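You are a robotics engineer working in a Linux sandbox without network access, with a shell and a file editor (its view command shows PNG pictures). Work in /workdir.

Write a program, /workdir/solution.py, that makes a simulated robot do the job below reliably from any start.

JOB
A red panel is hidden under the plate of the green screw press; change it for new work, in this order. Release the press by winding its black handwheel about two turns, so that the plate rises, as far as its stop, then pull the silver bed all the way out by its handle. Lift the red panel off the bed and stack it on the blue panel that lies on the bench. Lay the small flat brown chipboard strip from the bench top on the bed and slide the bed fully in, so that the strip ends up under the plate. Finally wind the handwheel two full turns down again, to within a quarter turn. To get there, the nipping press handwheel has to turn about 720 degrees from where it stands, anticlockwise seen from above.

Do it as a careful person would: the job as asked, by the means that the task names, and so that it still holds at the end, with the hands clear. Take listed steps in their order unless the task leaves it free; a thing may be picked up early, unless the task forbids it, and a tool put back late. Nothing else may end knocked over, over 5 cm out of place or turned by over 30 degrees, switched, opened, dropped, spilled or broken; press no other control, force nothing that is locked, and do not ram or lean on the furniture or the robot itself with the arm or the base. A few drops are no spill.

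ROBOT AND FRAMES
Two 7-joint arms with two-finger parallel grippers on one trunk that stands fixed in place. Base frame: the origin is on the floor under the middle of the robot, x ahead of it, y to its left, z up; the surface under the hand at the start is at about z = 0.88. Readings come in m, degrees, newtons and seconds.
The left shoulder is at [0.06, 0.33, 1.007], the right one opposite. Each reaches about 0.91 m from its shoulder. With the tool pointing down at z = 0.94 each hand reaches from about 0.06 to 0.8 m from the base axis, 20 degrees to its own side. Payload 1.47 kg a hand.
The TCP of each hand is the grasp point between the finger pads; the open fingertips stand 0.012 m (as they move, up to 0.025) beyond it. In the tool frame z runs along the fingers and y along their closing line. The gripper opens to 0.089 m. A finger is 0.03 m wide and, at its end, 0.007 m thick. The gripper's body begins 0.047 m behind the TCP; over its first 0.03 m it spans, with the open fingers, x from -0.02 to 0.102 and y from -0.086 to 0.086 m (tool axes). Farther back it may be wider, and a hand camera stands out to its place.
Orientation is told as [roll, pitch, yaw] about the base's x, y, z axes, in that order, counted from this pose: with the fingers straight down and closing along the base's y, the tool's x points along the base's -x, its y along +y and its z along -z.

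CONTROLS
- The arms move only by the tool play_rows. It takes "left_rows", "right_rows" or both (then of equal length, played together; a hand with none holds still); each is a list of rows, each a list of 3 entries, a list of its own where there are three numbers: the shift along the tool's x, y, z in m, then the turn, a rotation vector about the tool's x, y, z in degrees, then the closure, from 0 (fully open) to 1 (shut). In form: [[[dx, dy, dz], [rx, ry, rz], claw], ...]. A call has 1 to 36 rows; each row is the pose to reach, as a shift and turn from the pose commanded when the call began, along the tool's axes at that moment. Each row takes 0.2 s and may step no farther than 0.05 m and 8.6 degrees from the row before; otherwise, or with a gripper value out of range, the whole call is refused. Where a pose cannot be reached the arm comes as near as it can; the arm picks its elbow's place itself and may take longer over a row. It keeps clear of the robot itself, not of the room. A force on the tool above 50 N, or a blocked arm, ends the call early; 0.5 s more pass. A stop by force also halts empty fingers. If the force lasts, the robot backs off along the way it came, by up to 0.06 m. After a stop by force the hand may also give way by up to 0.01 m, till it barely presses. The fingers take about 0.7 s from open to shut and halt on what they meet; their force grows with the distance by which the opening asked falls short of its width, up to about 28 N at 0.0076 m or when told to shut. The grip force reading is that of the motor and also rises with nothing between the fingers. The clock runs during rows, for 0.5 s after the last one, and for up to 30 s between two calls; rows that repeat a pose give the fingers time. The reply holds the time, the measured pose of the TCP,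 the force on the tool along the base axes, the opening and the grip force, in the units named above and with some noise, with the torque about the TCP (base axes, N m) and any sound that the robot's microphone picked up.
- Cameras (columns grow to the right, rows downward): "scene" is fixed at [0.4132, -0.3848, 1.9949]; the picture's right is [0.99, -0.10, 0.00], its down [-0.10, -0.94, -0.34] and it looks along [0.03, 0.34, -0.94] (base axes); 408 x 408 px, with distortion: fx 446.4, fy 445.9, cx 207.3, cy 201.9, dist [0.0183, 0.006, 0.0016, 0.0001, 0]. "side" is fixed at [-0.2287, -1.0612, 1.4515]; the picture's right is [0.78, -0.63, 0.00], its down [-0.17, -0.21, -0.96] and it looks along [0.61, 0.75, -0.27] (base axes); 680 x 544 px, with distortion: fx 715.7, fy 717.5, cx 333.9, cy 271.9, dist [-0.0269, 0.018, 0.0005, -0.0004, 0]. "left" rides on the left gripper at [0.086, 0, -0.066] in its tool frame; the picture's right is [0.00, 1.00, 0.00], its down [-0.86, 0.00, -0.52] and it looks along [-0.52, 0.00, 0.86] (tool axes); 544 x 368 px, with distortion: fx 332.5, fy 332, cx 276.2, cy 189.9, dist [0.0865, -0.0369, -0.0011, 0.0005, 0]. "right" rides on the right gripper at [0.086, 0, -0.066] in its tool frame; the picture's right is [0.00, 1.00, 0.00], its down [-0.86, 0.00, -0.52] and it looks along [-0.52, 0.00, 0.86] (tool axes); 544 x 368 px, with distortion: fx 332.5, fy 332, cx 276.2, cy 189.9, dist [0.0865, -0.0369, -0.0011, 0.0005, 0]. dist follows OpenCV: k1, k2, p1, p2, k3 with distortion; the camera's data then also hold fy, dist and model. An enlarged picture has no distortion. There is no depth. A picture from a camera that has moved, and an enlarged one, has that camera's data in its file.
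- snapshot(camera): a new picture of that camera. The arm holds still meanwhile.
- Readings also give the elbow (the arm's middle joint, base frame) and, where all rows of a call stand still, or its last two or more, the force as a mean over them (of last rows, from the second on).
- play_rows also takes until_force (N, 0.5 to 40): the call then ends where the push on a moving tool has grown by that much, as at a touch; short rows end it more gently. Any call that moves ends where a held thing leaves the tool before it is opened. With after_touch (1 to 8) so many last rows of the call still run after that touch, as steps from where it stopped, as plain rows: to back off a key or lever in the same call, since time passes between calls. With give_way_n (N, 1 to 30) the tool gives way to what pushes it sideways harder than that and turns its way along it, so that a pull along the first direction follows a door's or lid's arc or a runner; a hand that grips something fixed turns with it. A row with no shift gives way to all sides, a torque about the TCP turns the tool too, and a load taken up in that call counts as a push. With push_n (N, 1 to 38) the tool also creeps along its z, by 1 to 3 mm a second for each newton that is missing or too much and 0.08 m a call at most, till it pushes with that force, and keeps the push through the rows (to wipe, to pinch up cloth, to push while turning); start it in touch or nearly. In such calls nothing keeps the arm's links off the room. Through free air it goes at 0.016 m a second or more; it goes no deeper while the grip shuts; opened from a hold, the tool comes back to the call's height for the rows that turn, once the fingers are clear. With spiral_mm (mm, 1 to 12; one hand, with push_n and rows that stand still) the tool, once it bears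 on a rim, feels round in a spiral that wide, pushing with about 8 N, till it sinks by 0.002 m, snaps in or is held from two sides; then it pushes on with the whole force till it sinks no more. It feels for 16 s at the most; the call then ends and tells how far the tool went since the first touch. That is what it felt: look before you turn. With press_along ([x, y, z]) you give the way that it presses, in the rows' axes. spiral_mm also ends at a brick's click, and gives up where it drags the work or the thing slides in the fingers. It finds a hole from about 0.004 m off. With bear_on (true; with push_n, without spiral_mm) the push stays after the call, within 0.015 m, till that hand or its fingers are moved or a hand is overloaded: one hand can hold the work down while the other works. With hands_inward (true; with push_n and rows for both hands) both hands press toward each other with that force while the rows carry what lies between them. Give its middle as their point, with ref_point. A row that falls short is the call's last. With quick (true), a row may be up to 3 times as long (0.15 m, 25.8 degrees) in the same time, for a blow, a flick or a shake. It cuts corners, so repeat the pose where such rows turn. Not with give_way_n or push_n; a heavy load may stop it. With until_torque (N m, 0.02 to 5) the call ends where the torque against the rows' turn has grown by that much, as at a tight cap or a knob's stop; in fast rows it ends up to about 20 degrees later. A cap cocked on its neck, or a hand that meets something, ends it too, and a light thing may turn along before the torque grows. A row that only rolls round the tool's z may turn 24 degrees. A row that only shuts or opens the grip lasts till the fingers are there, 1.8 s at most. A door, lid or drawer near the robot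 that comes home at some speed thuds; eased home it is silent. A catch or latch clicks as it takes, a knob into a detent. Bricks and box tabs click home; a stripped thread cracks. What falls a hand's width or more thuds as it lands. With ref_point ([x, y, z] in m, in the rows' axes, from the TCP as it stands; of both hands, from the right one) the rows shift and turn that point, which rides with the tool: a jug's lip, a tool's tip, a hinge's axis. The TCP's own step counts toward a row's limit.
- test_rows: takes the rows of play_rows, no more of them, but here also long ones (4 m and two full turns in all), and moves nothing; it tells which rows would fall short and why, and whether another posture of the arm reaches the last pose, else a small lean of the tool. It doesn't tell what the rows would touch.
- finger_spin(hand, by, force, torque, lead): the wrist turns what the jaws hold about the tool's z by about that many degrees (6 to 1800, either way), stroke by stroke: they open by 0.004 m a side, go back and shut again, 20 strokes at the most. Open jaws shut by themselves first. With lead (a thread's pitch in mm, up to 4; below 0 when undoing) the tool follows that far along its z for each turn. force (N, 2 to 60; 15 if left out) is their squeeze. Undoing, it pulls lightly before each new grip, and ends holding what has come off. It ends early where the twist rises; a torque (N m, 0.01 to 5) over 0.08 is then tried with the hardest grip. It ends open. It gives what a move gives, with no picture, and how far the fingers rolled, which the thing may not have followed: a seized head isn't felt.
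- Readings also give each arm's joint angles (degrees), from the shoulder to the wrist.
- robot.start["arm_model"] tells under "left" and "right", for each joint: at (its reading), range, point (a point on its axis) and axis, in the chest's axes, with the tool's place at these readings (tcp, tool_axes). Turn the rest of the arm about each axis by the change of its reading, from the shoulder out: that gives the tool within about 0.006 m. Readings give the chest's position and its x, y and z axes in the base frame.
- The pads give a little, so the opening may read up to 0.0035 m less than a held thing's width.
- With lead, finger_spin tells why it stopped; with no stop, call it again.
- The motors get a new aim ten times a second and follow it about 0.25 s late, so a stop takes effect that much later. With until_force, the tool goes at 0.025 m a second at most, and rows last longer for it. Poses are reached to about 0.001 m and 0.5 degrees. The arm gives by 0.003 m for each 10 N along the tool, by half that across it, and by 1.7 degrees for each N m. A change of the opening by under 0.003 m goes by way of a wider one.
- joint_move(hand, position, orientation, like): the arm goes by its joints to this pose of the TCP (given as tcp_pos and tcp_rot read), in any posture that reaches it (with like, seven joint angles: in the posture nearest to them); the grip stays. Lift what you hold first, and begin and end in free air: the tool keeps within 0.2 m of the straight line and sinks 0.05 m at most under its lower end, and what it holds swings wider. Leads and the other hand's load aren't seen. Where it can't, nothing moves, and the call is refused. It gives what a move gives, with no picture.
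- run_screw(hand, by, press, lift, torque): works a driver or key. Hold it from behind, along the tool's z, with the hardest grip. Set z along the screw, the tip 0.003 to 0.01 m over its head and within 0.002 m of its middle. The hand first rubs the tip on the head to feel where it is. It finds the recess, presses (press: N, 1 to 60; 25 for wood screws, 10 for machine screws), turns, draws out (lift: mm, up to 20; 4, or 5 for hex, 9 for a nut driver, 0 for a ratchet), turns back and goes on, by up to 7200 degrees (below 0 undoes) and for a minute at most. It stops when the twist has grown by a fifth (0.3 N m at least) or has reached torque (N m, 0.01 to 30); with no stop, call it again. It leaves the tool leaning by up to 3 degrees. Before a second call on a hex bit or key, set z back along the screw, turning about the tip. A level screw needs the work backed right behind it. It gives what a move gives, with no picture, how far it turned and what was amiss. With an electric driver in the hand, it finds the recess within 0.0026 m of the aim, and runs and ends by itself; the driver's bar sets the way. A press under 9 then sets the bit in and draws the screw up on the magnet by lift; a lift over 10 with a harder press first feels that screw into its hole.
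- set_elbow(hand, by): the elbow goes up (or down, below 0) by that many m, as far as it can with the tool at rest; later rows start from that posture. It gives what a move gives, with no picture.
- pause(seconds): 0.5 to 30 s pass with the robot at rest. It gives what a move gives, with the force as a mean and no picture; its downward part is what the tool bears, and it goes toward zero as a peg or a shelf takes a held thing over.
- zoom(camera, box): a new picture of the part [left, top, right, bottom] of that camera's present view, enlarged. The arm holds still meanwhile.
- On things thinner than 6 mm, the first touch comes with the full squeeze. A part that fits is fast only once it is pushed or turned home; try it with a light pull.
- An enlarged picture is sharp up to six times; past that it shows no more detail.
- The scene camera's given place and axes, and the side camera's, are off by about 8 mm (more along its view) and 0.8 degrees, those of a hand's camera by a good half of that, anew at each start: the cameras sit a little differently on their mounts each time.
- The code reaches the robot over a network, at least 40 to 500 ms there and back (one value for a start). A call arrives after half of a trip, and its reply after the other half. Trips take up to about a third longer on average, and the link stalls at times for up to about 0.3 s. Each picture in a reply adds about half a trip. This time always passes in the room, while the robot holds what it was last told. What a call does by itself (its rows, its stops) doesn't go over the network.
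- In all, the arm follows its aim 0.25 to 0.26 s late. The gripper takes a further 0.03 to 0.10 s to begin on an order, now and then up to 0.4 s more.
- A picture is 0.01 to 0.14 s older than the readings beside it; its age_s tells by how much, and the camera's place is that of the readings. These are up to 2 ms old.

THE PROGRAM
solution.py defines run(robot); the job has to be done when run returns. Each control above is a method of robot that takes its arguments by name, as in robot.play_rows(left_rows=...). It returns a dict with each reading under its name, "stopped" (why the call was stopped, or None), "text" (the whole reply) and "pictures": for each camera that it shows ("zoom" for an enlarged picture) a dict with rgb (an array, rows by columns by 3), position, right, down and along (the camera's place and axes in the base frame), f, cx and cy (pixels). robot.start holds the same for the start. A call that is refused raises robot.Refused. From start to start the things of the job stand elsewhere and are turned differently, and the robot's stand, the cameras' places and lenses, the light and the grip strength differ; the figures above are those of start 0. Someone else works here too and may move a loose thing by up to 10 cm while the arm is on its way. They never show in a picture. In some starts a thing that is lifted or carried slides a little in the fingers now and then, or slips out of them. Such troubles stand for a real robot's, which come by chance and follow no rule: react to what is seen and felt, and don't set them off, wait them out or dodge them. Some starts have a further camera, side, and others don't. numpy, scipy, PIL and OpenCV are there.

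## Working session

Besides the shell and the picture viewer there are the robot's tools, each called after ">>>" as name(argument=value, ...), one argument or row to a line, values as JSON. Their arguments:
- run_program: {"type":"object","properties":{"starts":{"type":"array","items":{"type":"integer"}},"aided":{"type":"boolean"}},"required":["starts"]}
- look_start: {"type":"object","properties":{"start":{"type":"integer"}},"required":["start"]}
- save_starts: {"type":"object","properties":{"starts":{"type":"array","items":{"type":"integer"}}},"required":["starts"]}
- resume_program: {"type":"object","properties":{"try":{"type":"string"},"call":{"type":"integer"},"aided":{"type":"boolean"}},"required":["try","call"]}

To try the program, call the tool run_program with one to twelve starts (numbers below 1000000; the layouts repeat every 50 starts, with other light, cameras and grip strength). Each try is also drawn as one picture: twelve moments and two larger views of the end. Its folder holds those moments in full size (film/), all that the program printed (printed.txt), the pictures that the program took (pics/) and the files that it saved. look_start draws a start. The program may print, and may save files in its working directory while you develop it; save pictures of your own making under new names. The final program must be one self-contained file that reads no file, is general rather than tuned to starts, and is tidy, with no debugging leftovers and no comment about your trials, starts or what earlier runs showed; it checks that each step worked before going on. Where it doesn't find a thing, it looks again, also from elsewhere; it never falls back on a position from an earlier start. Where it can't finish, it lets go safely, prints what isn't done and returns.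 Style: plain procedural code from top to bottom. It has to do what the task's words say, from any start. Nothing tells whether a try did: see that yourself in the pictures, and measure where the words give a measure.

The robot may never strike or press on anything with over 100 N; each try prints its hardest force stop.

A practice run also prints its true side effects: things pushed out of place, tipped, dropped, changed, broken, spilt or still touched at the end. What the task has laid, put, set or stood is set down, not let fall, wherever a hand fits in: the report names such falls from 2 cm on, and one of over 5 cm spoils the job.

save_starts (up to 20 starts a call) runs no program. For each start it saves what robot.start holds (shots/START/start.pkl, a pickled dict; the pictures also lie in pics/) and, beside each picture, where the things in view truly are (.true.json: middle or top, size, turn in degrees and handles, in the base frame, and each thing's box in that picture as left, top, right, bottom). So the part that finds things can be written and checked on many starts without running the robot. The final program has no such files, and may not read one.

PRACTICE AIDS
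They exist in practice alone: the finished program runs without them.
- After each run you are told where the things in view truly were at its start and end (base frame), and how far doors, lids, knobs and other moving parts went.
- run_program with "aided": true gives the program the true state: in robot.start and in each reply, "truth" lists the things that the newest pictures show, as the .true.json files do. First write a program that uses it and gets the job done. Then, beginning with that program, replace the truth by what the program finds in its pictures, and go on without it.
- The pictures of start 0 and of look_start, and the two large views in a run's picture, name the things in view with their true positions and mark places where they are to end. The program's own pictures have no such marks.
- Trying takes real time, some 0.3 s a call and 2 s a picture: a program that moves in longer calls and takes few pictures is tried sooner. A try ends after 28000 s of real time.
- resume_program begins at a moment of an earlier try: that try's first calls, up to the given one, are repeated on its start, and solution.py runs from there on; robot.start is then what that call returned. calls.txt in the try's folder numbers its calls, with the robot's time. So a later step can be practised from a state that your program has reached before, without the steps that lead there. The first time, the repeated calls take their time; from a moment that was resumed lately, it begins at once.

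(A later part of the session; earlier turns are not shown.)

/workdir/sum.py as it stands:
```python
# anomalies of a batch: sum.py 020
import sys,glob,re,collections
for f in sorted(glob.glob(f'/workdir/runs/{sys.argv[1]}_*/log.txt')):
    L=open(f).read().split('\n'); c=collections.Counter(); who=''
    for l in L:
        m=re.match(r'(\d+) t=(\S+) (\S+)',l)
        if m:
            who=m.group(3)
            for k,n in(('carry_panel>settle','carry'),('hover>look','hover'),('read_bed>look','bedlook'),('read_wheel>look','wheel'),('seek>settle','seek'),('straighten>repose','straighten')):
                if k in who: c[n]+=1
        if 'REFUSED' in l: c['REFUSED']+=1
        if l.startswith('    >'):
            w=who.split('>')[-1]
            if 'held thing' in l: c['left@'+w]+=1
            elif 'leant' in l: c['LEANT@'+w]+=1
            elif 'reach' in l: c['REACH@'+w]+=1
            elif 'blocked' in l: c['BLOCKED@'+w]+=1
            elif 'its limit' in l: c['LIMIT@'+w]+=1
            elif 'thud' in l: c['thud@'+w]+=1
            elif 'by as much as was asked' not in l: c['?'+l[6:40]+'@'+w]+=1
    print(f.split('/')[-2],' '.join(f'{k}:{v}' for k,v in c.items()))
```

>>> run_program(
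  starts=[116,104,106,107,111,114,115,117,120,121,123,124],
  aided=true,
)

```text
start 116: the program ran to its end; ended at 483 s after 231 calls; force stops 0; side effects: none; picture: runs/028_start116/film.png
truly, at the start (base frame, m): nipping press handwheel middle [0.733, 0.02, 1.146], turned to 719.6 degrees (shut 0.0, open 1080.0); nipping press bed middle [0.707, 0.02, 0.917], slid to 0.0 (shut 0.0, open 0.15); paper-faced lid panel middle [0.745, 0.02, 0.927], turned -90.0 degrees; paper-faced lid panel middle [0.494, 0.041, 0.885], turned -103.0 degrees; chipboard offcut middle [0.42, 0.219, 0.882], turned 70.0 degrees
truly, at the end (base frame, m): nipping press handwheel middle [0.733, 0.019, 1.146], turned to 715.3 degrees (shut 0.0, open 1080.0); nipping press bed middle [0.707, 0.02, 0.917], slid to -0.0 (shut 0.0, open 0.15); paper-faced lid panel middle [0.494, 0.042, 0.895], turned -103.0 degrees; paper-faced lid panel middle [0.494, 0.041, 0.885], turned -103.0 degrees; chipboard offcut middle [0.746, 0.02, 0.925], turned 1.0 degrees; foil press switch middle [0.683, 0.385, 1.108], turned to -8.0 degrees (shut -8.0, open 8.0); foil press lever middle [0.78, 0.333, 1.26], turned to -0.0 degrees (shut 0.0, open 60.0); paper-faced lid panel middle [0.62, 0.24, 0.885], turned 0.0 degrees; sanding block middle [0.62, -0.42, 0.895], turned 0.0 degrees; hot foil head middle [0.745, 0.424, 1.008], slid to -0.0 (shut 0.0, open 0.04); paste brush middle [0.68, -0.335, 0.888], turned 0.0 degrees; foil press bed middle [0.707, 0.43, 0.917], slid to 0.0 (shut 0.0, open 0.15); empty tape core middle [0.595, -0.53, 0.889], turned -90.0 degrees
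truly, parts that move: nipping press handwheel turns from 0 (shut) to 1080 (open) degrees: 719.6 at the start, -0 to 719.6 on the way, 715.3 at the end; nipping press bed slides from 0 (shut) to 150 (open) mm: 0 at the start, 0 to 150 on the way, -0 at the end; foil press switch turns from -8 (shut) to 8 (open) degrees: -8 at the start, -8 to -8 on the way, -8 at the end; foil press lever turns from 0 (shut) to 60 (open) degrees: -0 at the start, -0 to -0 on the way, -0 at the end; hot foil head slides from 0 (shut) to 40 (open) mm: -0 at the start, -0 to -0 on the way, -0 at the end; foil press bed slides from 0 (shut) to 150 (open) mm: 0 at the start, 0 to 0 on the way, 0 at the end; nipping press platen slides from 0 (shut) to 27 (open) mm: 18 at the start, 0 to 18 on the way, 17.9 at the end
The job is done.

start 104: the program ran to its end; ended at 442 s after 207 calls; force stops 0; side effects: none; picture: runs/028_start104/film.png
truly, at the start (base frame, m): nipping press handwheel middle [0.733, 0.07, 1.146], turned to 719.6 degrees (shut 0.0, open 1080.0); nipping press bed middle [0.707, 0.07, 0.917], slid to 0.0 (shut 0.0, open 0.15); paper-faced lid panel middle [0.745, 0.07, 0.927], turned -90.0 degrees; paper-faced lid panel middle [0.367, -0.096, 0.885], turned 49.0 degrees; chipboard offcut middle [0.317, 0.244, 0.882], turned 7.0 degrees
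truly, at the end (base frame, m): nipping press handwheel middle [0.733, 0.068, 1.146], turned to 713.4 degrees (shut 0.0, open 1080.0); nipping press bed middle [0.707, 0.07, 0.917], slid to -0.0 (shut 0.0, open 0.15); paper-faced lid panel middle [0.37, -0.098, 0.895], turned -131.0 degrees; paper-faced lid panel middle [0.367, -0.096, 0.885], turned 49.0 degrees; chipboard offcut middle [0.746, 0.07, 0.925], turned 0.0 degrees; foil press switch middle [0.683, 0.435, 1.108], turned to -8.0 degrees (shut -8.0, open 8.0); foil press dial middle [0.678, 0.512, 1.108], turned to -60.0 degrees (shut -60.0, open 60.0); foil press lever middle [0.78, 0.383, 1.26], turned to -0.0 degrees (shut 0.0, open 60.0); paper-faced lid panel middle [0.584, 0.29, 0.885], turned 0.0 degrees; sanding block middle [0.62, -0.37, 0.895], turned 0.0 degrees; empty tape core middle [0.595, -0.48, 0.889], turned -90.0 degrees; paste brush middle [0.68, -0.285, 0.888], turned 0.0 degrees; hot foil head middle [0.745, 0.474, 1.008], slid to -0.0 (shut 0.0, open 0.04)
truly, parts that move: nipping press handwheel turns from 0 (shut) to 1080 (open) degrees: 719.6 at the start, 0 to 719.6 on the way, 713.4 at the end; nipping press bed slides from 0 (shut) to 150 (open) mm: 0 at the start, 0 to 150 on the way, -0 at the end; foil press switch turns from -8 (shut) to 8 (open) degrees: -8 at the start, -8 to -8 on the way, -8 at the end; foil press dial turns from -60 (shut) to 60 (open) degrees: -60 at the start, -60 to -60 on the way, -60 at the end; foil press lever turns from 0 (shut) to 60 (open) degrees: -0 at the start, -0 to -0 on the way, -0 at the end; hot foil head slides from 0 (shut) to 40 (open) mm: -0 at the start, -0 to -0 on the way, -0 at the end; nipping press platen slides from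 0 (shut) to 27 (open) mm: 18 at the start, 0 to 18 on the way, 17.8 at the end; panels drawer slides from 0 (shut) to 340 (open) mm: 0 at the start, 0 to 0 on the way, 0 at the end
The job is done.

start 106: the program ran to its end; ended at 453 s after 190 calls; force stops 0; side effects: none; picture: runs/028_start106/film.png
truly, at the start (base frame, m): nipping press handwheel middle [0.733, -0.03, 1.146], turned to 719.6 degrees (shut 0.0, open 1080.0); nipping press bed middle [0.707, -0.03, 0.917], slid to 0.0 (shut 0.0, open 0.15); paper-faced lid panel middle [0.307, -0.093, 0.885], turned 108.0 degrees; chipboard offcut middle [0.368, 0.095, 0.882], turned -145.0 degrees
truly, at the end (base frame, m): nipping press handwheel middle [0.733, -0.031, 1.146], turned to 717.2 degrees (shut 0.0, open 1080.0); nipping press bed middle [0.707, -0.03, 0.917], slid to -0.0 (shut 0.0, open 0.15); paper-faced lid panel middle [0.305, -0.095, 0.895], turned -71.0 degrees; paper-faced lid panel middle [0.307, -0.093, 0.885], turned 108.0 degrees; chipboard offcut middle [0.748, -0.028, 0.925], turned -180.0 degrees; foil press switch middle [0.683, 0.335, 1.108], turned to -8.0 degrees (shut -8.0, open 8.0); foil press dial middle [0.678, 0.412, 1.108], turned to -60.0 degrees (shut -60.0, open 60.0); foil press lever middle [0.78, 0.283, 1.26], turned to -0.0 degrees (shut 0.0, open 60.0); paper-faced lid panel middle [0.588, 0.19, 0.885], turned 0.0 degrees; hot foil head middle [0.745, 0.374, 1.008], slid to -0.0 (shut 0.0, open 0.04); sanding block middle [0.62, -0.47, 0.895], turned 0.0 degrees; foil press bed middle [0.707, 0.38, 0.917], slid to 0.0 (shut 0.0, open 0.15); paste brush middle [0.68, -0.385, 0.888], turned 0.0 degrees
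truly, parts that move: nipping press handwheel turns from 0 (shut) to 1080 (open) degrees: 719.6 at the start, -0 to 719.6 on the way, 717.2 at the end; nipping press bed slides from 0 (shut) to 150 (open) mm: 0 at the start, 0 to 150 on the way, -0 at the end; foil press switch turns from -8 (shut) to 8 (open) degrees: -8 at the start, -8 to -8 on the way, -8 at the end; foil press dial turns from -60 (shut) to 60 (open) degrees: -60 at the start, -60 to -60 on the way, -60 at the end; foil press lever turns from 0 (shut) to 60 (open) degrees: -0 at the start, -0 to -0 on the way, -0 at the end; hot foil head slides from 0 (shut) to 40 (open) mm: -0 at the start, -0 to -0 on the way, -0 at the end; foil press bed slides from 0 (shut) to 150 (open) mm: 0 at the start, 0 to 0 on the way, 0 at the end; nipping press platen slides from 0 (shut) to 27 (open) mm: 18 at the start, 0 to 18 on the way, 17.9 at the end
The job is done.

start 107: the program ran to its end; ended at 407 s after 187 calls; force stops 0; side effects: none; picture: runs/028_start107/film.png
truly, at the start (base frame, m): nipping press handwheel middle [0.783, -0.03, 1.146], turned to 719.6 degrees (shut 0.0, open 1080.0); nipping press bed middle [0.757, -0.03, 0.917], slid to 0.0 (shut 0.0, open 0.15); paper-faced lid panel middle [0.795, -0.03, 0.927], turned -90.0 degrees; paper-faced lid panel middle [0.412, -0.04, 0.885], turned 89.0 degrees; chipboard offcut middle [0.404, 0.135, 0.882], turned -24.0 degrees
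truly, at the end (base frame, m): nipping press handwheel middle [0.783, -0.03, 1.146], turned to 718.0 degrees (shut 0.0, open 1080.0); nipping press bed middle [0.757, -0.03, 0.917], slid to -0.0 (shut 0.0, open 0.15); paper-faced lid panel middle [0.412, -0.04, 0.895], turned -91.0 degrees; paper-faced lid panel middle [0.412, -0.04, 0.885], turned 89.0 degrees; chipboard offcut middle [0.796, -0.032, 0.925], turned 0.0 degrees; foil press switch middle [0.733, 0.335, 1.108], turned to -8.0 degrees (shut -8.0, open 8.0); hot foil head middle [0.795, 0.374, 1.008], slid to -0.0 (shut 0.0, open 0.04); sanding block middle [0.67, -0.47, 0.895], turned 0.0 degrees
truly, parts that move: nipping press handwheel turns from 0 (shut) to 1080 (open) degrees: 719.6 at the start, -0 to 719.6 on the way, 718 at the end; nipping press bed slides from 0 (shut) to 150 (open) mm: 0 at the start, 0 to 150 on the way, -0 at the end; foil press switch turns from -8 (shut) to 8 (open) degrees: -8 at the start, -8 to -8 on the way, -8 at the end; hot foil head slides from 0 (shut) to 40 (open) mm: -0 at the start, -0 to -0 on the way, -0 at the end; foil press lever turns from 0 (shut) to 60 (open) degrees: -0 at the start, -0 to -0 on the way, -0 at the end; foil press dial turns from -60 (shut) to 60 (open) degrees: -60 at the start, -60 to -60 on the way, -60 at the end; panels drawer slides from 0 (shut) to 340 (open) mm: 0 at the start, 0 to 0 on the way, 0 at the end; nipping press platen slides from 0 (shut) to 27 (open) mm: 18 at the start, 0 to 18 on the way, 17.9 at the end
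The job is done.

start 111: the program ran to its end; ended at 472 s after 215 calls; force stops 0; side effects: none; picture: runs/028_start111/film.png
truly, at the start (base frame, m): nipping press handwheel middle [0.783, 0.02, 1.146], turned to 719.6 degrees (shut 0.0, open 1080.0); nipping press bed middle [0.757, 0.02, 0.917], slid to 0.0 (shut 0.0, open 0.15); paper-faced lid panel middle [0.795, 0.02, 0.927], turned -90.0 degrees; paper-faced lid panel middle [0.535, -0.241, 0.885], turned -90.0 degrees; chipboard offcut middle [0.456, 0.075, 0.882], turned 25.0 degrees
truly, at the end (base frame, m): nipping press handwheel middle [0.783, 0.02, 1.146], turned to 720.0 degrees (shut 0.0, open 1080.0); nipping press bed middle [0.757, 0.02, 0.917], slid to 0.0 (shut 0.0, open 0.15); paper-faced lid panel middle [0.537, -0.241, 0.895], turned -91.0 degrees; paper-faced lid panel middle [0.535, -0.241, 0.885], turned -90.0 degrees; chipboard offcut middle [0.796, 0.02, 0.925], turned 0.0 degrees; paper-faced lid panel middle [0.638, 0.24, 0.885], turned 0.0 degrees; foil press lever middle [0.83, 0.333, 1.26], turned to -0.0 degrees (shut 0.0, open 60.0); sanding block middle [0.67, -0.42, 0.895], turned 0.0 degrees; hot foil head middle [0.795, 0.424, 1.008], slid to -0.0 (shut 0.0, open 0.04)
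truly, parts that move: nipping press handwheel turns from 0 (shut) to 1080 (open) degrees: 719.6 at the start, -0 to 720 on the way, 720 at the end; nipping press bed slides from 0 (shut) to 150 (open) mm: 0 at the start, 0 to 150 on the way, 0 at the end; foil press lever turns from 0 (shut) to 60 (open) degrees: -0 at the start, -0 to -0 on the way, -0 at the end; hot foil head slides from 0 (shut) to 40 (open) mm: -0 at the start, -0 to -0 on the way, -0 at the end; foil press switch turns from -8 (shut) to 8 (open) degrees: -8 at the start, -8 to -8 on the way, -8 at the end; panels drawer slides from 0 (shut) to 340 (open) mm: 0 at the start, 0 to 0 on the way, 0 at the end; nipping press platen slides from 0 (shut) to 27 (open) mm: 18 at the start, 0 to 18 on the way, 18 at the end; tape drawer slides from 0 (shut) to 340 (open) mm: 0 at the start, 0 to 0 on the way, 0 at the end
The job is done.

start 114: the program ran to its end; ended at 455 s after 195 calls; force stops 0; side effects: none; picture: runs/028_start114/film.png
truly, at the start (base frame, m): nipping press handwheel middle [0.733, 0.07, 1.146], turned to 719.6 degrees (shut 0.0, open 1080.0); nipping press bed middle [0.707, 0.07, 0.917], slid to 0.0 (shut 0.0, open 0.15); paper-faced lid panel middle [0.745, 0.07, 0.927], turned -90.0 degrees; paper-faced lid panel middle [0.35, -0.24, 0.885], turned -64.0 degrees; chipboard offcut middle [0.44, 0.292, 0.882], turned -148.0 degrees
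truly, at the end (base frame, m): nipping press handwheel middle [0.733, 0.07, 1.146], turned to 720.2 degrees (shut 0.0, open 1080.0); nipping press bed middle [0.707, 0.07, 0.917], slid to 0.0 (shut 0.0, open 0.15); paper-faced lid panel middle [0.351, -0.24, 0.895], turned -64.0 degrees; paper-faced lid panel middle [0.35, -0.24, 0.885], turned -64.0 degrees; chipboard offcut middle [0.745, 0.072, 0.925], turned 180.0 degrees; foil press switch middle [0.683, 0.435, 1.108], turned to -8.0 degrees (shut -8.0, open 8.0); foil press dial middle [0.678, 0.512, 1.108], turned to -60.0 degrees (shut -60.0, open 60.0); foil press lever middle [0.78, 0.383, 1.26], turned to -0.0 degrees (shut 0.0, open 60.0); sanding block middle [0.62, -0.37, 0.895], turned 0.0 degrees; empty tape core middle [0.595, -0.48, 0.889], turned -90.0 degrees; paper-faced lid panel middle [0.679, 0.29, 0.885], turned 0.0 degrees; hot foil head middle [0.745, 0.474, 1.008], slid to -0.0 (shut 0.0, open 0.04); paste brush middle [0.68, -0.285, 0.888], turned 0.0 degrees
truly, parts that move: nipping press handwheel turns from 0 (shut) to 1080 (open) degrees: 719.6 at the start, -0 to 720.2 on the way, 720.2 at the end; nipping press bed slides from 0 (shut) to 150 (open) mm: 0 at the start, 0 to 150 on the way, 0 at the end; foil press switch turns from -8 (shut) to 8 (open) degrees: -8 at the start, -8 to -8 on the way, -8 at the end; foil press dial turns from -60 (shut) to 60 (open) degrees: -60 at the start, -60 to -60 on the way, -60 at the end; foil press lever turns from 0 (shut) to 60 (open) degrees: -0 at the start, -0 to -0 on the way, -0 at the end; hot foil head slides from 0 (shut) to 40 (open) mm: -0 at the start, -0 to -0 on the way, -0 at the end; nipping press platen slides from 0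 (shut) to 27 (open) mm: 18 at the start, 0 to 18 on the way, 18 at the end; tape drawer slides from 0 (shut) to 340 (open) mm: 0 at the start, 0 to 0 on the way, 0 at the end
The job is done.

start 115: the program ran to its end; ended at 487 s after 248 calls; force stops 1, the hardest at 50 N; side effects: none; picture: runs/028_start115/film.png
truly, at the start (base frame, m): nipping press handwheel middle [0.733, 0.02, 1.146], turned to 719.6 degrees (shut 0.0, open 1080.0); nipping press bed middle [0.707, 0.02, 0.917], slid to 0.0 (shut 0.0, open 0.15); paper-faced lid panel middle [0.745, 0.02, 0.927], turned -90.0 degrees; paper-faced lid panel middle [0.364, 0.078, 0.885], turned 8.0 degrees; chipboard offcut middle [0.39, 0.179, 0.882], turned 88.0 degrees; nipping press bed plate top [0.745, 0.02, 0.922], turned -90.0 degrees
truly, at the end (base frame, m): nipping press handwheel middle [0.733, 0.019, 1.146], turned to 716.8 degrees (shut 0.0, open 1080.0); nipping press bed middle [0.707, 0.02, 0.917], slid to 0.0 (shut 0.0, open 0.15); paper-faced lid panel middle [0.365, 0.078, 0.895], turned 8.0 degrees; paper-faced lid panel middle [0.364, 0.078, 0.885], turned 8.0 degrees; chipboard offcut middle [0.747, 0.019, 0.925], turned 0.0 degrees; foil press switch middle [0.683, 0.385, 1.108], turned to -8.0 degrees (shut -8.0, open 8.0); foil press dial middle [0.678, 0.462, 1.108], turned to -60.0 degrees (shut -60.0, open 60.0); foil press lever middle [0.78, 0.333, 1.26], turned to -0.0 degrees (shut 0.0, open 60.0); paper-faced lid panel middle [0.607, 0.24, 0.885], turned 0.0 degrees; sanding block middle [0.62, -0.42, 0.895], turned 0.0 degrees; hot foil head middle [0.745, 0.424, 1.008], slid to -0.0 (shut 0.0, open 0.04); paste brush middle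 [0.68, -0.335, 0.888], turned 0.0 degrees; foil press bed middle [0.707, 0.43, 0.917], slid to 0.0 (shut 0.0, open 0.15); empty tape core middle [0.595, -0.53, 0.889], turned -90.0 degrees
truly, parts that move: nipping press handwheel turns from 0 (shut) to 1080 (open) degrees: 719.6 at the start, -0 to 719.6 on the way, 716.8 at the end; nipping press bed slides from 0 (shut) to 150 (open) mm: 0 at the start, 0 to 150 on the way, 0 at the end; foil press switch turns from -8 (shut) to 8 (open) degrees: -8 at the start, -8 to -8 on the way, -8 at the end; foil press dial turns from -60 (shut) to 60 (open) degrees: -60 at the start, -60 to -60 on the way, -60 at the end; foil press lever turns from 0 (shut) to 60 (open) degrees: -0 at the start, -0 to -0 on the way, -0 at the end; hot foil head slides from 0 (shut) to 40 (open) mm: -0 at the start, -0 to -0 on the way, -0 at the end; foil press bed slides from 0 (shut) to 150 (open) mm: 0 at the start, 0 to 0 on the way, 0 at the end; nipping press platen slides from 0 (shut) to 27 (open) mm: 18 at the start, 0 to 18 on the way, 17.9 at the end
The job is done.

start 117: the program ran to its end; ended at 509 s after 233 calls; force stops 0; side effects: none; picture: runs/028_start117/film.png
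truly, at the start (base frame, m): nipping press handwheel middle [0.733, -0.03, 1.146], turned to 719.6 degrees (shut 0.0, open 1080.0); nipping press bed middle [0.707, -0.03, 0.917], slid to 0.0 (shut 0.0, open 0.15); paper-faced lid panel middle [0.745, -0.03, 0.927], turned -90.0 degrees; paper-faced lid panel middle [0.402, -0.089, 0.885], turned -172.0 degrees; chipboard offcut middle [0.357, 0.219, 0.882], turned -92.0 degrees
truly, at the end (base frame, m): nipping press handwheel middle [0.733, -0.03, 1.146], turned to 719.6 degrees (shut 0.0, open 1080.0); nipping press bed middle [0.707, -0.03, 0.917], slid to 0.0 (shut 0.0, open 0.15); paper-faced lid panel middle [0.403, -0.089, 0.895], turned -172.0 degrees; paper-faced lid panel middle [0.402, -0.089, 0.885], turned -172.0 degrees; chipboard offcut middle [0.746, -0.03, 0.925], turned -180.0 degrees; foil press switch middle [0.683, 0.335, 1.108], turned to -8.0 degrees (shut -8.0, open 8.0); foil press dial middle [0.678, 0.412, 1.108], turned to -60.0 degrees (shut -60.0, open 60.0); foil press lever middle [0.78, 0.283, 1.26], turned to -0.0 degrees (shut 0.0, open 60.0); hot foil head middle [0.745, 0.374, 1.008], slid to -0.0 (shut 0.0, open 0.04); sanding block middle [0.62, -0.47, 0.895], turned 0.0 degrees; foil press bed middle [0.707, 0.38, 0.917], slid to 0.0 (shut 0.0, open 0.15); paste brush middle [0.68, -0.385, 0.888], turned 0.0 degrees; paper-faced lid panel middle [0.684, 0.19, 0.885], turned 0.0 degrees
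truly, parts that move: nipping press handwheel turns from 0 (shut) to 1080 (open) degrees: 719.6 at the start, -0 to 719.6 on the way, 719.6 at the end; nipping press bed slides from 0 (shut) to 150 (open) mm: 0 at the start, 0 to 150 on the way, 0 at the end; foil press switch turns from -8 (shut) to 8 (open) degrees: -8 at the start, -8 to -8 on the way, -8 at the end; foil press dial turns from -60 (shut) to 60 (open) degrees: -60 at the start, -60 to -60 on the way, -60 at the end; foil press lever turns from 0 (shut) to 60 (open) degrees: -0 at the start, -0 to -0 on the way, -0 at the end; hot foil head slides from 0 (shut) to 40 (open) mm: -0 at the start, -0 to -0 on the way, -0 at the end; foil press bed slides from 0 (shut) to 150 (open) mm: 0 at the start, 0 to 0 on the way, 0 at the end; nipping press platen slides from 0 (shut) to 27 (open) mm: 18 at the start, 0 to 18 on the way, 18 at the end
The job is done.

start 120: the program ran to its end; ended at 533 s after 238 calls; force stops 0; side effects: none; picture: runs/028_start120/film.png
truly, at the start (base frame, m): nipping press handwheel middle [0.733, 0.02, 1.146], turned to 719.6 degrees (shut 0.0, open 1080.0); nipping press bed middle [0.707, 0.02, 0.917], slid to 0.0 (shut 0.0, open 0.15); paper-faced lid panel middle [0.386, 0.051, 0.885], turned -161.0 degrees; chipboard offcut middle [0.334, 0.214, 0.882], turned 162.0 degrees
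truly, at the end (base frame, m): nipping press handwheel middle [0.733, 0.02, 1.146], turned to 720.1 degrees (shut 0.0, open 1080.0); nipping press bed middle [0.707, 0.02, 0.917], slid to -0.0 (shut 0.0, open 0.15); paper-faced lid panel middle [0.388, 0.051, 0.895], turned 19.0 degrees; paper-faced lid panel middle [0.386, 0.051, 0.885], turned -161.0 degrees; chipboard offcut middle [0.746, 0.021, 0.925], turned 180.0 degrees; foil press switch middle [0.683, 0.385, 1.108], turned to -8.0 degrees (shut -8.0, open 8.0); foil press dial middle [0.678, 0.462, 1.108], turned to -60.0 degrees (shut -60.0, open 60.0); foil press lever middle [0.78, 0.333, 1.26], turned to -0.0 degrees (shut 0.0, open 60.0); paper-faced lid panel middle [0.561, 0.24, 0.885], turned 0.0 degrees; sanding block middle [0.62, -0.42, 0.895], turned 0.0 degrees; hot foil head middle [0.745, 0.424, 1.008], slid to -0.0 (shut 0.0, open 0.04); paste brush middle [0.68, -0.335, 0.888], turned 0.0 degrees; foil press bed middle [0.707, 0.43, 0.917], slid to 0.0 (shut 0.0, open 0.15); empty tape core middle [0.595, -0.53, 0.889], turned -90.0 degrees
truly, parts that move: nipping press handwheel turns from 0 (shut) to 1080 (open) degrees: 719.6 at the start, -0 to 720.1 on the way, 720.1 at the end; nipping press bed slides from 0 (shut) to 150 (open) mm: 0 at the start, 0 to 150 on the way, -0 at the end; foil press switch turns from -8 (shut) to 8 (open) degrees: -8 at the start, -8 to -8 on the way, -8 at the end; foil press dial turns from -60 (shut) to 60 (open) degrees: -60 at the start, -60 to -60 on the way, -60 at the end; foil press lever turns from 0 (shut) to 60 (open) degrees: -0 at the start, -0 to -0 on the way, -0 at the end; hot foil head slides from 0 (shut) to 40 (open) mm: -0 at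 the start, -0 to -0 on the way, -0 at the end; foil press bed slides from 0 (shut) to 150 (open) mm: 0 at the start, 0 to 0 on the way, 0 at the end; nipping press platen slides from 0 (shut) to 27 (open) mm: 18 at the start, 0 to 18 on the way, 18 at the end
The job is done.

start 121: the program ran to its end; ended at 460 s after 211 calls; force stops 0; side effects: none; picture: runs/028_start121/film.png
truly, at the start (base frame, m): nipping press handwheel middle [0.783, 0.02, 1.146], turned to 719.6 degrees (shut 0.0, open 1080.0); nipping press bed middle [0.757, 0.02, 0.917], slid to 0.0 (shut 0.0, open 0.15); paper-faced lid panel middle [0.795, 0.02, 0.927], turned -90.0 degrees; paper-faced lid panel middle [0.384, -0.369, 0.885], turned 155.0 degrees; chipboard offcut middle [0.382, 0.153, 0.882], turned -46.0 degrees
truly, at the end (base frame, m): nipping press handwheel middle [0.783, 0.02, 1.146], turned to 718.7 degrees (shut 0.0, open 1080.0); nipping press bed middle [0.757, 0.02, 0.917], slid to -0.0 (shut 0.0, open 0.15); paper-faced lid panel middle [0.386, -0.372, 0.895], turned 154.0 degrees; paper-faced lid panel middle [0.384, -0.369, 0.885], turned 155.0 degrees; chipboard offcut middle [0.796, 0.02, 0.925], turned 0.0 degrees; foil press switch middle [0.733, 0.385, 1.108], turned to -8.0 degrees (shut -8.0, open 8.0); foil press dial middle [0.728, 0.462, 1.108], turned to -60.0 degrees (shut -60.0, open 60.0); paper-faced lid panel middle [0.616, 0.24, 0.885], turned 0.0 degrees; foil press lever middle [0.83, 0.333, 1.26], turned to -0.0 degrees (shut 0.0, open 60.0); sanding block middle [0.67, -0.42, 0.895], turned 0.0 degrees; hot foil head middle [0.795, 0.424, 1.008], slid to -0.0 (shut 0.0, open 0.04)
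truly, parts that move: nipping press handwheel turns from 0 (shut) to 1080 (open) degrees: 719.6 at the start, -0 to 719.6 on the way, 718.7 at the end; nipping press bed slides from 0 (shut) to 150 (open) mm: 0 at the start, 0 to 150 on the way, -0 at the end; foil press switch turns from -8 (shut) to 8 (open) degrees: -8 at the start, -8 to -8 on the way, -8 at the end; foil press dial turns from -60 (shut) to 60 (open) degrees: -60 at the start, -60 to -60 on the way, -60 at the end; foil press lever turns from 0 (shut) to 60 (open) degrees: -0 at the start, -0 to -0 on the way, -0 at the end; hot foil head slides from 0 (shut) to 40 (open) mm: -0 at the start, -0 to -0 on the way, -0 at the end; panels drawer slides from 0 (shut) to 340 (open) mm: 0 at the start, 0 to 0 on the way, 0 at the end; nipping press platen slides from 0 (shut) to 27 (open) mm: 18 at the start, 0 to 18 on the way, 18 at the end
The job is done.

start 123: the program ran to its end; ended at 462 s after 196 calls; force stops 0; side effects: none; picture: runs/028_start123/film.png
truly, at the start (base frame, m): nipping press handwheel middle [0.733, -0.03, 1.146], turned to 719.6 degrees (shut 0.0, open 1080.0); nipping press bed middle [0.707, -0.03, 0.917], slid to 0.0 (shut 0.0, open 0.15); paper-faced lid panel middle [0.36, -0.315, 0.885], turned 146.0 degrees; chipboard offcut middle [0.336, 0.096, 0.882], turned 71.0 degrees; nipping press bed plate top [0.745, -0.03, 0.922], turned -90.0 degrees; foil press dial middle [0.678, 0.412, 1.108], turned to -60.0 degrees (shut -60.0, open 60.0)
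truly, at the end (base frame, m): nipping press handwheel middle [0.733, -0.031, 1.146], turned to 718.0 degrees (shut 0.0, open 1080.0); nipping press bed middle [0.707, -0.03, 0.917], slid to -0.0 (shut 0.0, open 0.15); paper-faced lid panel middle [0.361, -0.313, 0.895], turned -33.0 degrees; paper-faced lid panel middle [0.36, -0.315, 0.885], turned 146.0 degrees; chipboard offcut middle [0.748, -0.027, 0.925], turned 0.0 degrees; foil press switch middle [0.683, 0.335, 1.108], turned to -8.0 degrees (shut -8.0, open 8.0); foil press dial middle [0.678, 0.412, 1.108], turned to -60.0 degrees (shut -60.0, open 60.0); foil press lever middle [0.78, 0.283, 1.26], turned to -0.0 degrees (shut 0.0, open 60.0); hot foil head middle [0.745, 0.374, 1.008], slid to -0.0 (shut 0.0, open 0.04); sanding block middle [0.62, -0.47, 0.895], turned 0.0 degrees; foil press bed middle [0.707, 0.38, 0.917], slid to 0.0 (shut 0.0, open 0.15); paste brush middle [0.68, -0.385, 0.888], turned 0.0 degrees
truly, parts that move: nipping press handwheel turns from 0 (shut) to 1080 (open) degrees: 719.6 at the start, -0 to 719.6 on the way, 718 at the end; nipping press bed slides from 0 (shut) to 150 (open) mm: 0 at the start, 0 to 150 on the way, -0 at the end; foil press dial turns from -60 (shut) to 60 (open) degrees: -60 at the start, -60 to -60 on the way, -60 at the end; foil press switch turns from -8 (shut) to 8 (open) degrees: -8 at the start, -8 to -8 on the way, -8 at the end; foil press lever turns from 0 (shut) to 60 (open) degrees: -0 at the start, -0 to -0 on the way, -0 at the end; hot foil head slides from 0 (shut) to 40 (open) mm: -0 at the start, -0 to -0 on the way, -0 at the end; foil press bed slides from 0 (shut) to 150 (open) mm: 0 at the start, 0 to 0 on the way, 0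 at the end; nipping press platen slides from 0 (shut) to 27 (open) mm: 18 at the start, 0 to 18 on the way, 18 at the end
The job is done.

start 124: the program ran to its end; ended at 419 s after 196 calls; force stops 0; side effects: none; picture: runs/028_start124/film.png
truly, at the start (base frame, m): nipping press handwheel middle [0.783, -0.03, 1.146], turned to 719.6 degrees (shut 0.0, open 1080.0); nipping press bed middle [0.757, -0.03, 0.917], slid to 0.0 (shut 0.0, open 0.15); paper-faced lid panel middle [0.795, -0.03, 0.927], turned -90.0 degrees; paper-faced lid panel middle [0.464, -0.245, 0.885], turned -113.0 degrees; chipboard offcut middle [0.392, 0.218, 0.882], turned -42.0 degrees
truly, at the end (base frame, m): nipping press handwheel middle [0.783, -0.03, 1.146], turned to 721.8 degrees (shut 0.0, open 1080.0); nipping press bed middle [0.757, -0.03, 0.917], slid to 0.0 (shut 0.0, open 0.15); paper-faced lid panel middle [0.465, -0.246, 0.895], turned -114.0 degrees; paper-faced lid panel middle [0.464, -0.245, 0.885], turned -113.0 degrees; chipboard offcut middle [0.797, -0.029, 0.925], turned 0.0 degrees; foil press switch middle [0.733, 0.335, 1.108], turned to -8.0 degrees (shut -8.0, open 8.0); foil press dial middle [0.728, 0.412, 1.108], turned to -60.0 degrees (shut -60.0, open 60.0); foil press lever middle [0.83, 0.283, 1.26], turned to -0.0 degrees (shut 0.0, open 60.0); hot foil head middle [0.795, 0.374, 1.008], slid to -0.0 (shut 0.0, open 0.04); sanding block middle [0.67, -0.47, 0.895], turned 0.0 degrees
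truly, parts that move: nipping press handwheel turns from 0 (shut) to 1080 (open) degrees: 719.6 at the start, 0.1 to 721.8 on the way, 721.8 at the end; nipping press bed slides from 0 (shut) to 150 (open) mm: 0 at the start, 0 to 150 on the way, 0 at the end; foil press switch turns from -8 (shut) to 8 (open) degrees: -8 at the start, -8 to -8 on the way, -8 at the end; foil press dial turns from -60 (shut) to 60 (open) degrees: -60 at the start, -60 to -60 on the way, -60 at the end; foil press lever turns from 0 (shut) to 60 (open) degrees: -0 at the start, -0 to -0 on the way, -0 at the end; hot foil head slides from 0 (shut) to 40 (open) mm: -0 at the start, -0 to -0 on the way, -0 at the end; panels drawer slides from 0 (shut) to 340 (open) mm: 0 at the start, 0 to 0 on the way, 0 at the end; nipping press platen slides from 0 (shut) to 27 (open) mm: 18 at the start, 0 to 18 on the way, 18 at the end
The job is done.
```

```bash
cd /workdir; python3 sum.py 028 | cut -c1-260; grep -n -B6 -A8 "above 50\|50 N\|force on the tool" runs/028_start115/log.txt | cut -c1-260 | head -70
```

```text
028_start104 straighten:1 wheel:26 left@wind:3 seek:9 bedlook:4 carry:2 hover:1 thud@slide_bed:1
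028_start106 straighten:3 wheel:26 left@wind:2 seek:8 bedlook:4 carry:1 hover:1
028_start107 straighten:3 wheel:25 left@wind:2 seek:8 bedlook:4 carry:1 hover:1
028_start111 straighten:1 wheel:28 left@wind:4 seek:9 hover:2 bedlook:4 carry:1
028_start114 straighten:3 wheel:27 left@wind:3 seek:8 bedlook:4 carry:1 hover:1
028_start115 straighten:3 wheel:28 left@wind:5 seek:10 bedlook:8 carry:2 hover:1 thud@slide_bed:1 LIMIT@wind:1
028_start116 straighten:1 wheel:26 left@wind:2 seek:10 bedlook:8 carry:2 hover:1
028_start117 straighten:4 wheel:25 left@wind:2 seek:10 bedlook:8 carry:2 hover:1
028_start120 straighten:1 wheel:27 left@wind:4 seek:10 bedlook:8 carry:2 hover:1
028_start121 straighten:4 wheel:26 left@wind:3 seek:9 bedlook:4 carry:2 hover:1 thud@slide_bed:1
028_start123 straighten:2 wheel:26 left@wind:6 seek:8 bedlook:4 carry:1 hover:1 thud@slide_bed:1
028_start124 straighten:3 wheel:26 left@wind:5 seek:8 bedlook:4 carry:1 hover:1
79-60 t=109.0 open_press>wind>feel_for_stop  {'until_force': 14} | r n=8 p=[0.6655,-0.033,1.142] F=[6.7,12.9,0.8] w=0.0177 g=28.1 q=[15,7,17,110,-129,41,45]
80-61 t=None open_press>wind>read_wheel>look snapshot {'camera': 'left'}
81-    true wheel -0.0 known before 685.0
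82-62 t=114.2 open_press>wind>take_rim   | r n=13 p=[0.6696,0.0837,1.1419] F=[-0.3,-1.4,2.0] w=0.0177 g=11.2 q=[27,27,25,89,-114,64,26]
83-63 t=115.1 wind>feel_for_stop>set_opening   | r n=1 p=[0.6696,0.0837,1.1418] F=[0.38,-0.5,2.18] w=0.0177 g=27.7 q=[27,27,25,89,-114,64,26]
84-64 t=116.3 open_press>wind>feel_for_stop  {'until_force': 14} | r n=18 p=[0.6696,0.0835,1.1418] F=[3.3,1.0,2.0] w=0.0177 g=28.4 q=[27,27,25,89,-114,63,27]
85:    > stopped in row 3 (right hand): the force on the tool changed by as much as was asked; the commanded pose now lies on the row's line, as far along as the tool got
86-65 t=None open_press>wind>read_wheel>look snapshot {'camera': 'left'}
87-    true wheel -0.0 known before 719.0
88-66 t=119.5 wind>leave_rim   | r n=9 p=[0.5428,0.0166,1.1812] F=[-0.3,0.3,-0.2] w=0.0454 g=0.1 q=[25,-4,25,120,-107,55,31]
89-67 t=120.6 open_press>wind>leave_rim>settle pause {'seconds': 0.5}
90-68 t=None open_press>wind>read_wheel>look snapshot {'camera': 'left'}
91-    true wheel 0.0 known before 720.0
92-69 t=124.2 open_press>wind>rest   | l n=14 p=[0.4198,0.2995,1.2193] F=[-0.2,0.2,-0.2] w=0.0889 g=0.0 q=[5,-37,0,116,-2,75,6] | r n=14 p=[0.4201,-0.2969,1.2217] F=[0.8,0.5,0.0] w=0.0889 g=0.1 q=[26,-37,-11,115,-13,77,16]
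93-70 t=125.7 seek   | l n=3 p=[0.4477,0.207,1.2082] F=[0.7,0.3,-0.2] w=0.0889 g=0.0 q=[6,-26,10,109,-2,76,17] | r n=3 p=[0.4469,-0.2058,1.2099] F=[0.1,-0.2,-1.0] w=0.0889 g=0.1 q=[29,-26,-5,108,-11,77,25]
--
106-  ## find_bed 0.2s -> -0.000
107-81 t=147.9 pull_bed_out>slide_bed   | r n=3 p=[0.5542,0.0154,0.9584] F=[-0.4,-0.8,-0.2] w=0.0316 g=0.0 q=[46,19,-10,96,-4,55,-51]
108-82 t=149.7 pull_bed_out>slide_bed  {'until_force': 8} | r n=6 p=[0.554,0.0169,0.9284] F=[0.2,0.4,1.1] w=0.0316 g=0.0 q=[46,21,-10,99,-4,50,-50]
109-83 t=150.9 pull_bed_out>slide_bed>set_opening   | r n=1 p=[0.5541,0.0169,0.9286] F=[0.21,-0.22,0.13] w=0.0097 g=28.2 q=[46,21,-10,99,-4,50,-51]
110-84 t=153.5 pull_bed_out>slide_bed   | r n=10 p=[0.414,0.0171,0.9285] F=[3.4,1.5,-0.3] w=0.0097 g=27.9 q=[53,2,-6,123,-12,46,-35]
111-85 t=157.8 pull_bed_out>slide_bed  {'until_force': 14} | r n=22 p=[0.4042,0.0168,0.9284] F=[1.6,0.8,1.3] w=0.0097 g=27.6 q=[53,0,-5,125,-12,46,-34]
112:    > stopped in row 19 (right hand): the force on the tool changed by as much as was asked; the commanded pose now lies on the row's line, as far along as the tool got
113-86 t=158.9 pull_bed_out>slide_bed   | r n=2 p=[0.4046,0.0171,0.9684] F=[-0.7,-0.1,-0.2] w=0.0324 g=0.1 q=[53,-1,-4,121,-11,53,-35]
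114-87 t=160.6 slide_bed>read_bed   | r n=3 p=[0.3646,0.0164,1.0678] F=[-0.6,-0.8,0.2] w=0.0704 g=0.0 q=[54,-9,-1,113,-10,69,-33]
115-88 t=None pull_bed_out>slide_bed>read_bed>look snapshot {'camera': 'right'}
116-    TRUE paper-faced lid  [0.595, 0.02, 0.927] -90.0 0
117-  ## find_bed 0.2s -> 0.150
118-89 t=163.7 seek   | l n=11 p=[0.4456,0.2098,1.2102] F=[0.8,0.0,0.3] w=0.0889 g=0.0 q=[6,-27,10,109,-1,76,17] | r n=11 p=[0.4477,-0.2116,1.2089] F=[0.1,-0.1,-0.2] w=0.0889 g=0.0 q=[32,-26,-7,109,-12,77,25]
119-90 t=164.8 stack_red>seek>settle pause {'seconds': 0.5}
120-91 t=None stack_red>seek>look snapshot {'camera': 'left'}
--
129-96 t=None stack_red>carry_panel>look snapshot {'camera': 'right'}
130-  ## find_again 0.1s -> {middle=[0.5947,0.0189,0.9315] yaw=89.630 slope=(0.000,0.000) clear=1.000 share=0.948}
131-  ## find_again 0.1s -> {middle=[0.5947,0.0189,0.9315] yaw=89.630 slope=(0.000,0.000) clear=1.000 share=0.948}
132-  ## find_again 0.1s -> {middle=[0.5947,0.0189,0.9315] yaw=89.630 slope=(0.000,0.000) clear=1.000 share=0.948}
133-97 t=180.0 stack_red>carry_panel  {'until_force': 6} | l n=7 p=[0.597,0.098,0.9649] F=[-0.5,0.6,0.0] w=0.0304 g=0.0 q=[9,18,8,97,19,60,8] | r n=7 p=[0.5948,-0.0618,0.966] F=[-0.1,-0.3,-0.5] w=0.0293 g=0.1 q=[30,19,-12,95,26,61,7]
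134-98 t=182.2 stack_red>carry_panel  {'until_force': 3} | l n=8 p=[0.5968,0.0984,0.9529] F=[-1.7,-0.2,0.3] w=0.0304 g=0.0 q=[9,18,8,98,19,58,7]
135:    > stopped in row 8 (left hand): the force on the tool changed by as much as was asked; the commanded pose now lies on the row's line, as far along as the tool got
136-99 t=184.7 stack_red>carry_panel  {'until_force': 3} | r n=8 p=[0.5948,-0.0612,0.9528] F=[-0.5,0.3,1.2] w=0.0293 g=0.1 q=[30,20,-11,96,27,59,7]
137:    > stopped in row 8 (right hand): the force on the tool changed by as much as was asked; the commanded pose now lies on the row's line, as far along as the tool got
138-100 t=187.0 stack_red>carry_panel   | l n=9 p=[0.5998,0.091,0.956] F=[0.7,12.16,0.78] w=0.0325 g=6.2 q=[10,19,8,97,17,58,10] | r n=9 p=[0.5986,-0.0534,0.9558] F=[-1.09,-12.31,0.71] w=0.0318 g=6.1 q=[31,21,-11,93,26,60,9]
139-  ## squeezing 0.0s -> 12.164
140-101 t=188.2 stack_red>carry_panel   | l n=3 p=[0.5999,0.0903,0.9665] F=[0.1,13.1,-0.7] w=0.0325 g=5.9 q=[10,18,8,95,17,60,10] | r n=3 p=[0.5977,-0.0536,0.9653] F=[0.4,-12.1,-0.8] w=0.0318 g=6.1 q=[31,21,-11,93,25,61,9]
141-  ## squeezing 0.0s -> 12.097
142-102 t=194.2 stack_red>carry_panel   | l n=27 p=[0.3326,-0.106,0.9193] F=[-11.0,15.1,-2.3] w=0.0328 g=9.7 q=[21,1,38,129,-10,32,112] | r n=27 p=[0.4329,-0.2065,0.9308] F=[11.2,-14.1,1.5] w=0.0332 g=8.8 q=[27,-4,-17,127,15,68,-41]
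143-  ## squeezing 0.0s -> 17.890
144-  ## squeezing 0.0s -> 17.890
145-103 t=195.0 stack_red>carry_panel   | l n=1 p=[0.3305,-0.1045,0.9195] F=[-11.8,15.9,-0.9] w=0.0328 g=9.5 q=[21,1,38,130,-10,32,112] | r n=1 p=[0.4308,-0.205,0.9309] F=[12.3,-16.0,2.3] w=0.0332 g=9.6 q=[27,-5,-17,128,15,67,-41]
146-104 t=196.9 stack_red>carry_panel  {'until_force': 5} | l n=10 p=[0.3307,-0.1042,0.9144] F=[0.6,0.1,0.1] w=0.0414 g=0.1 q=[21,1,38,130,-10,31,112] | r n=10 p=[0.4305,-0.2049,0.9209] F=[-0.3,-0.2,-0.7] w=0.0301 g=0.1 q=[27,-4,-16,129,16,66,-42]
147:    > stopped in row 6 (left hand): the force on the tool changed by as much as was asked; the commanded pose now lies on the row's line, as far along as the tool got
148-105 t=198.2 stack_red>carry_panel>let_go_of_panel   | l n=4 p=[0.3174,-0.0914,0.9146] F=[-0.5,0.1,-0.3] w=0.0297 g=0.0 q=[21,-2,38,134,-6,30,110] | r n=4 p=[0.4432,-0.2185,0.9212] F=[-0.6,-0.4,0.2] w=0.0303 g=0.1 q=[26,-2,-18,126,16,67,-44]
149-106 t=199.4 carry_panel>let_go_of_panel   | l n=3 p=[0.3184,-0.0919,0.9602] F=[0.4,0.9,-0.2] w=0.0297 g=0.2 q=[22,-7,37,130,0,38,105] | r n=3 p=[0.4417,-0.2178,0.9658] F=[0.9,-0.5,-0.8] w=0.0303 g=0.0 q=[25,-5,-17,122,14,74,-41]
150-107 t=202.1 seek   | l n=10 p=[0.4497,0.2088,1.2137] F=[-0.3,-0.1,-0.1] w=0.0888 g=0.0 q=[18,-24,2,106,-7,79,21] | r n=10 p=[0.4474,-0.2149,1.2108] F=[0.7,0.1,-0.6] w=0.0887 g=0.1 q=[15,-27,3,110,-6,75,19]
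151-108 t=203.2 stack_red>seek>settle pause {'seconds': 0.5}
152-109 t=None stack_red>seek>look snapshot {'camera': 'left'}
153-    TRUE paper-faced lid  [0.382, -0.156, 0.885] -45.0 0
154-110 t=None stack_red>seek>look snapshot {'camera': 'right'}
155-  ## seek 5.3s -> {blue={middle=[0.3647,0.0785,0.8895] yaw=7.840 slope=(0.000,0.000) clear=0.954 share=0.567} red={middle=[0.382,-0.1563,0.8895] yaw=-44.935 slope=(0.000,0.000) clear=1.000 share=1.000} strip={middle=[0.3909,0.1793,0.8835] yaw=-2.009 slope=
--
182-128 t=None stack_red>carry_panel>look snapshot {'camera': 'right'}
183-  ## find_again 0.2s -> {middle=[0.3805,-0.1566,0.8895] yaw=-44.682 slope=(-0.000,-0.000) clear=1.000 share=0.687}
184-  ## find_again 0.2s -> {middle=[0.3805,-0.1566,0.8895] yaw=-44.682 slope=(-0.000,-0.000) clear=1.000 share=0.687}
185-  ## find_again 0.2s -> {middle=[0.3805,-0.1566,0.8895] yaw=-44.682 slope=(-0.000,-0.000) clear=1.000 share=0.687}
186-129 t=242.1 stack_red>carry_panel  {'until_force': 6} | l n=7 p=[0.418,-0.1178,0.9246] F=[0.4,1.4,0.0] w=0.0299 g=0.1 q=[33,22,12,97,17,61,-8] | r n=7 p=[0.3413,-0.1962,0.9244] F=[-0.6,-0.3,0.0] w=0.0296 g=0.0 q=[17,-44,4,167,17,40,54]
187-130 t=244.6 stack_red>carry_panel  {'until_force': 3} | l n=8 p=[0.4191,-0.117,0.9103] F=[-0.6,0.4,0.7] w=0.0299 g=0.1 q=[33,23,12,98,18,60,-8]
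188:    > stopped in row 8 (left hand): the force on the tool changed by as much as was asked; the commanded pose now lies on the row's line, as far along as the tool got
189-131 t=246.9 stack_red>carry_panel  {'until_force': 3} | r n=8 p=[0.341,-0.1971,0.9102] F=[0.5,-1.0,0.4] w=0.0296 g=0.1 q=[17,-43,4,168,18,37,53]
190:    > stopped in row 8 (right hand): the force on the tool changed by as much as was asked; the commanded pose now lies on the row's line, as far along as the tool got
191-132 t=249.3 stack_red>carry_panel   | l n=9 p=[0.4169,-0.1208,0.9135] F=[11.21,12.14,-0.15] w=0.0317 g=5.1 q=[34,22,11,98,17,59,-7] | r n=9 p=[0.3505,-0.1883,0.9137] F=[-11.79,-14.74,6.32] w=0.032 g=6.3 q=[17,-39,5,165,18,37,54]
```

```bash
cd /workdir; cat sum.py | grep -n LIMIT; grep -n "    >" runs/028_start115/log.txt | grep -v "as much as was asked" | cut -c1-250
```

```text
18:            elif 'its limit' in l: c['LIMIT@'+w]+=1
24:    > stopped in row 6 (right hand): the held thing left the tool; the commanded pose is now the measured one
36:    > stopped in row 6 (right hand): the held thing left the tool; the commanded pose is now the measured one
264:    > heard: thud
286:    > stopped in row 5 (right hand): the held thing left the tool; the commanded pose is now the measured one
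301:    > stopped in row 5 (right hand): the held thing left the tool; the commanded pose is now the measured one
324:    > stopped in row 4 (right hand): the held thing left the tool; the commanded pose is now the measured one
331:    > stopped in row 4 (right hand): the force on the tool passed its limit at 50 N (the readings are from after the stop); the commanded pose is now the measured one
```

```bash
cd /workdir; sed -n 316,345p runs/028_start115/log.txt | cut -c1-250; grep -l "passed its limit" runs/0[12][0-9]*/log.txt
```

```text
222 t=None close_press>wind>read_wheel>look snapshot {'camera': 'left'}
    true wheel 521.6 known before 278.0
223 t=440.5 close_press>wind>take_rim   | r n=13 p=[0.6671,-0.0472,1.1421] F=[-0.6,-0.6,0.4] w=0.0178 g=12.8 q=[47,7,-16,111,-129,38,48]
224 t=442.6 close_press>wind   | r n=7 p=[0.6702,0.0802,1.142] F=[3.8,-3.5,0.5] w=0.0176 g=10.3 q=[55,25,-12,88,-103,53,30]
225 t=None close_press>wind>read_wheel>look snapshot {'camera': 'left'}
    true wheel 602.0 known before 197.0
226 t=447.4 close_press>wind>take_rim   | r n=13 p=[0.6676,-0.0462,1.1422] F=[0.1,0.5,-0.3] w=0.0179 g=11.6 q=[49,7,-18,110,-128,38,48]
227 t=448.7 close_press>wind   | r n=7 p=[0.6456,-0.0056,1.142] F=[0.1,-1.4,-0.2] w=0.0175 g=10.4 q=[52,9,-14,109,-118,46,41]
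    > stopped in row 4 (right hand): the held thing left the tool; the commanded pose is now the measured one
228 t=451.3 wind>leave_rim   | r n=7 p=[0.543,0.0226,1.1813] F=[0.6,0.1,0.0] w=0.0444 g=0.1 q=[58,-3,-6,119,-107,57,30]
229 t=452.3 close_press>wind>leave_rim>settle pause {'seconds': 0.5}
230 t=None close_press>wind>read_wheel>look snapshot {'camera': 'left'}
    true wheel 629.2 known before 116.0
231 t=455.4 close_press>wind>take_rim   | r n=8 p=[0.6675,-0.0479,1.142] F=[-0.8,-0.5,0.9] w=0.0182 g=15.1 q=[46,7,-15,111,-129,39,48]
232 t=456.8 close_press>wind   | r n=7 p=[0.6415,-0.0012,1.142] F=[-0.7,3.2,-0.1] w=0.0177 g=13.1 q=[50,9,-11,110,-117,48,40]
    > stopped in row 4 (right hand): the force on the tool passed its limit at 50 N (the readings are from after the stop); the commanded pose is now the measured one
233 t=458.9 wind>leave_rim   | r n=6 p=[0.5451,0.0157,1.1826] F=[-0.2,0.6,1.1] w=0.0445 g=0.0 q=[55,-3,-4,120,-108,57,31]
234 t=460.0 close_press>wind>leave_rim>settle pause {'seconds': 0.5}
235 t=None close_press>wind>read_wheel>look snapshot {'camera': 'left'}
    true wheel 659.4 known before 89.0
236 t=462.9 close_press>wind>take_rim   | r n=7 p=[0.6533,-0.0225,1.142] F=[-0.3,0.2,3.4] w=0.0177 g=16.1 q=[46,7,-11,111,-123,43,44]
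237 t=464.5 close_press>wind   | r n=5 p=[0.6627,0.0712,1.1421] F=[1.7,-4.0,1.9] w=0.0177 g=16.0 q=[53,23,-10,92,-105,53,31]
238 t=None close_press>wind>read_wheel>look snapshot {'camera': 'left'}
    true wheel 716.8 known before 56.0
239 t=467.6 wind>leave_rim   | r n=8 p=[0.545,0.0188,1.1784] F=[-0.8,-0.7,-1.8] w=0.0454 g=0.0 q=[58,-3,-6,119,-108,58,32]
240 t=468.7 close_press>wind>leave_rim>settle pause {'seconds': 0.5}
241 t=None close_press>wind>read_wheel>look snapshot {'camera': 'left'}
    true wheel 716.8 known before 3.0
242 t=472.4 close_press>wind>rest   | l n=14 p=[0.4192,0.3012,1.2199] F=[0.3,0.0,-0.2] w=0.0885 g=0.1 q=[9,-37,-1,116,-4,76,7] | r n=14 p=[0.4212,-0.2982,1.2212] F=[0.1,-0.4,1.0] w=0.0889 g=0.1 q=[57,-44,-25,113,-31,85,31]
243 t=474.1 wind>rest>straighten>repose joint_move {'hand': 'right'} | r n=0 p=[0.42,-0.3004,1.2201] F=[0.1,-0.4,0.1] w=0.0889 g=0.1 q=[6,-36,0,116,-2,75,6]
runs/010_start9/log.txt
runs/011_start10/log.txt
runs/011_start13/log.txt
runs/011_start21/log.txt
runs/016_start0/log.txt
runs/016_start8/log.txt
runs/017_start12/log.txt
runs/017_start15/log.txt
runs/028_start115/log.txt
```

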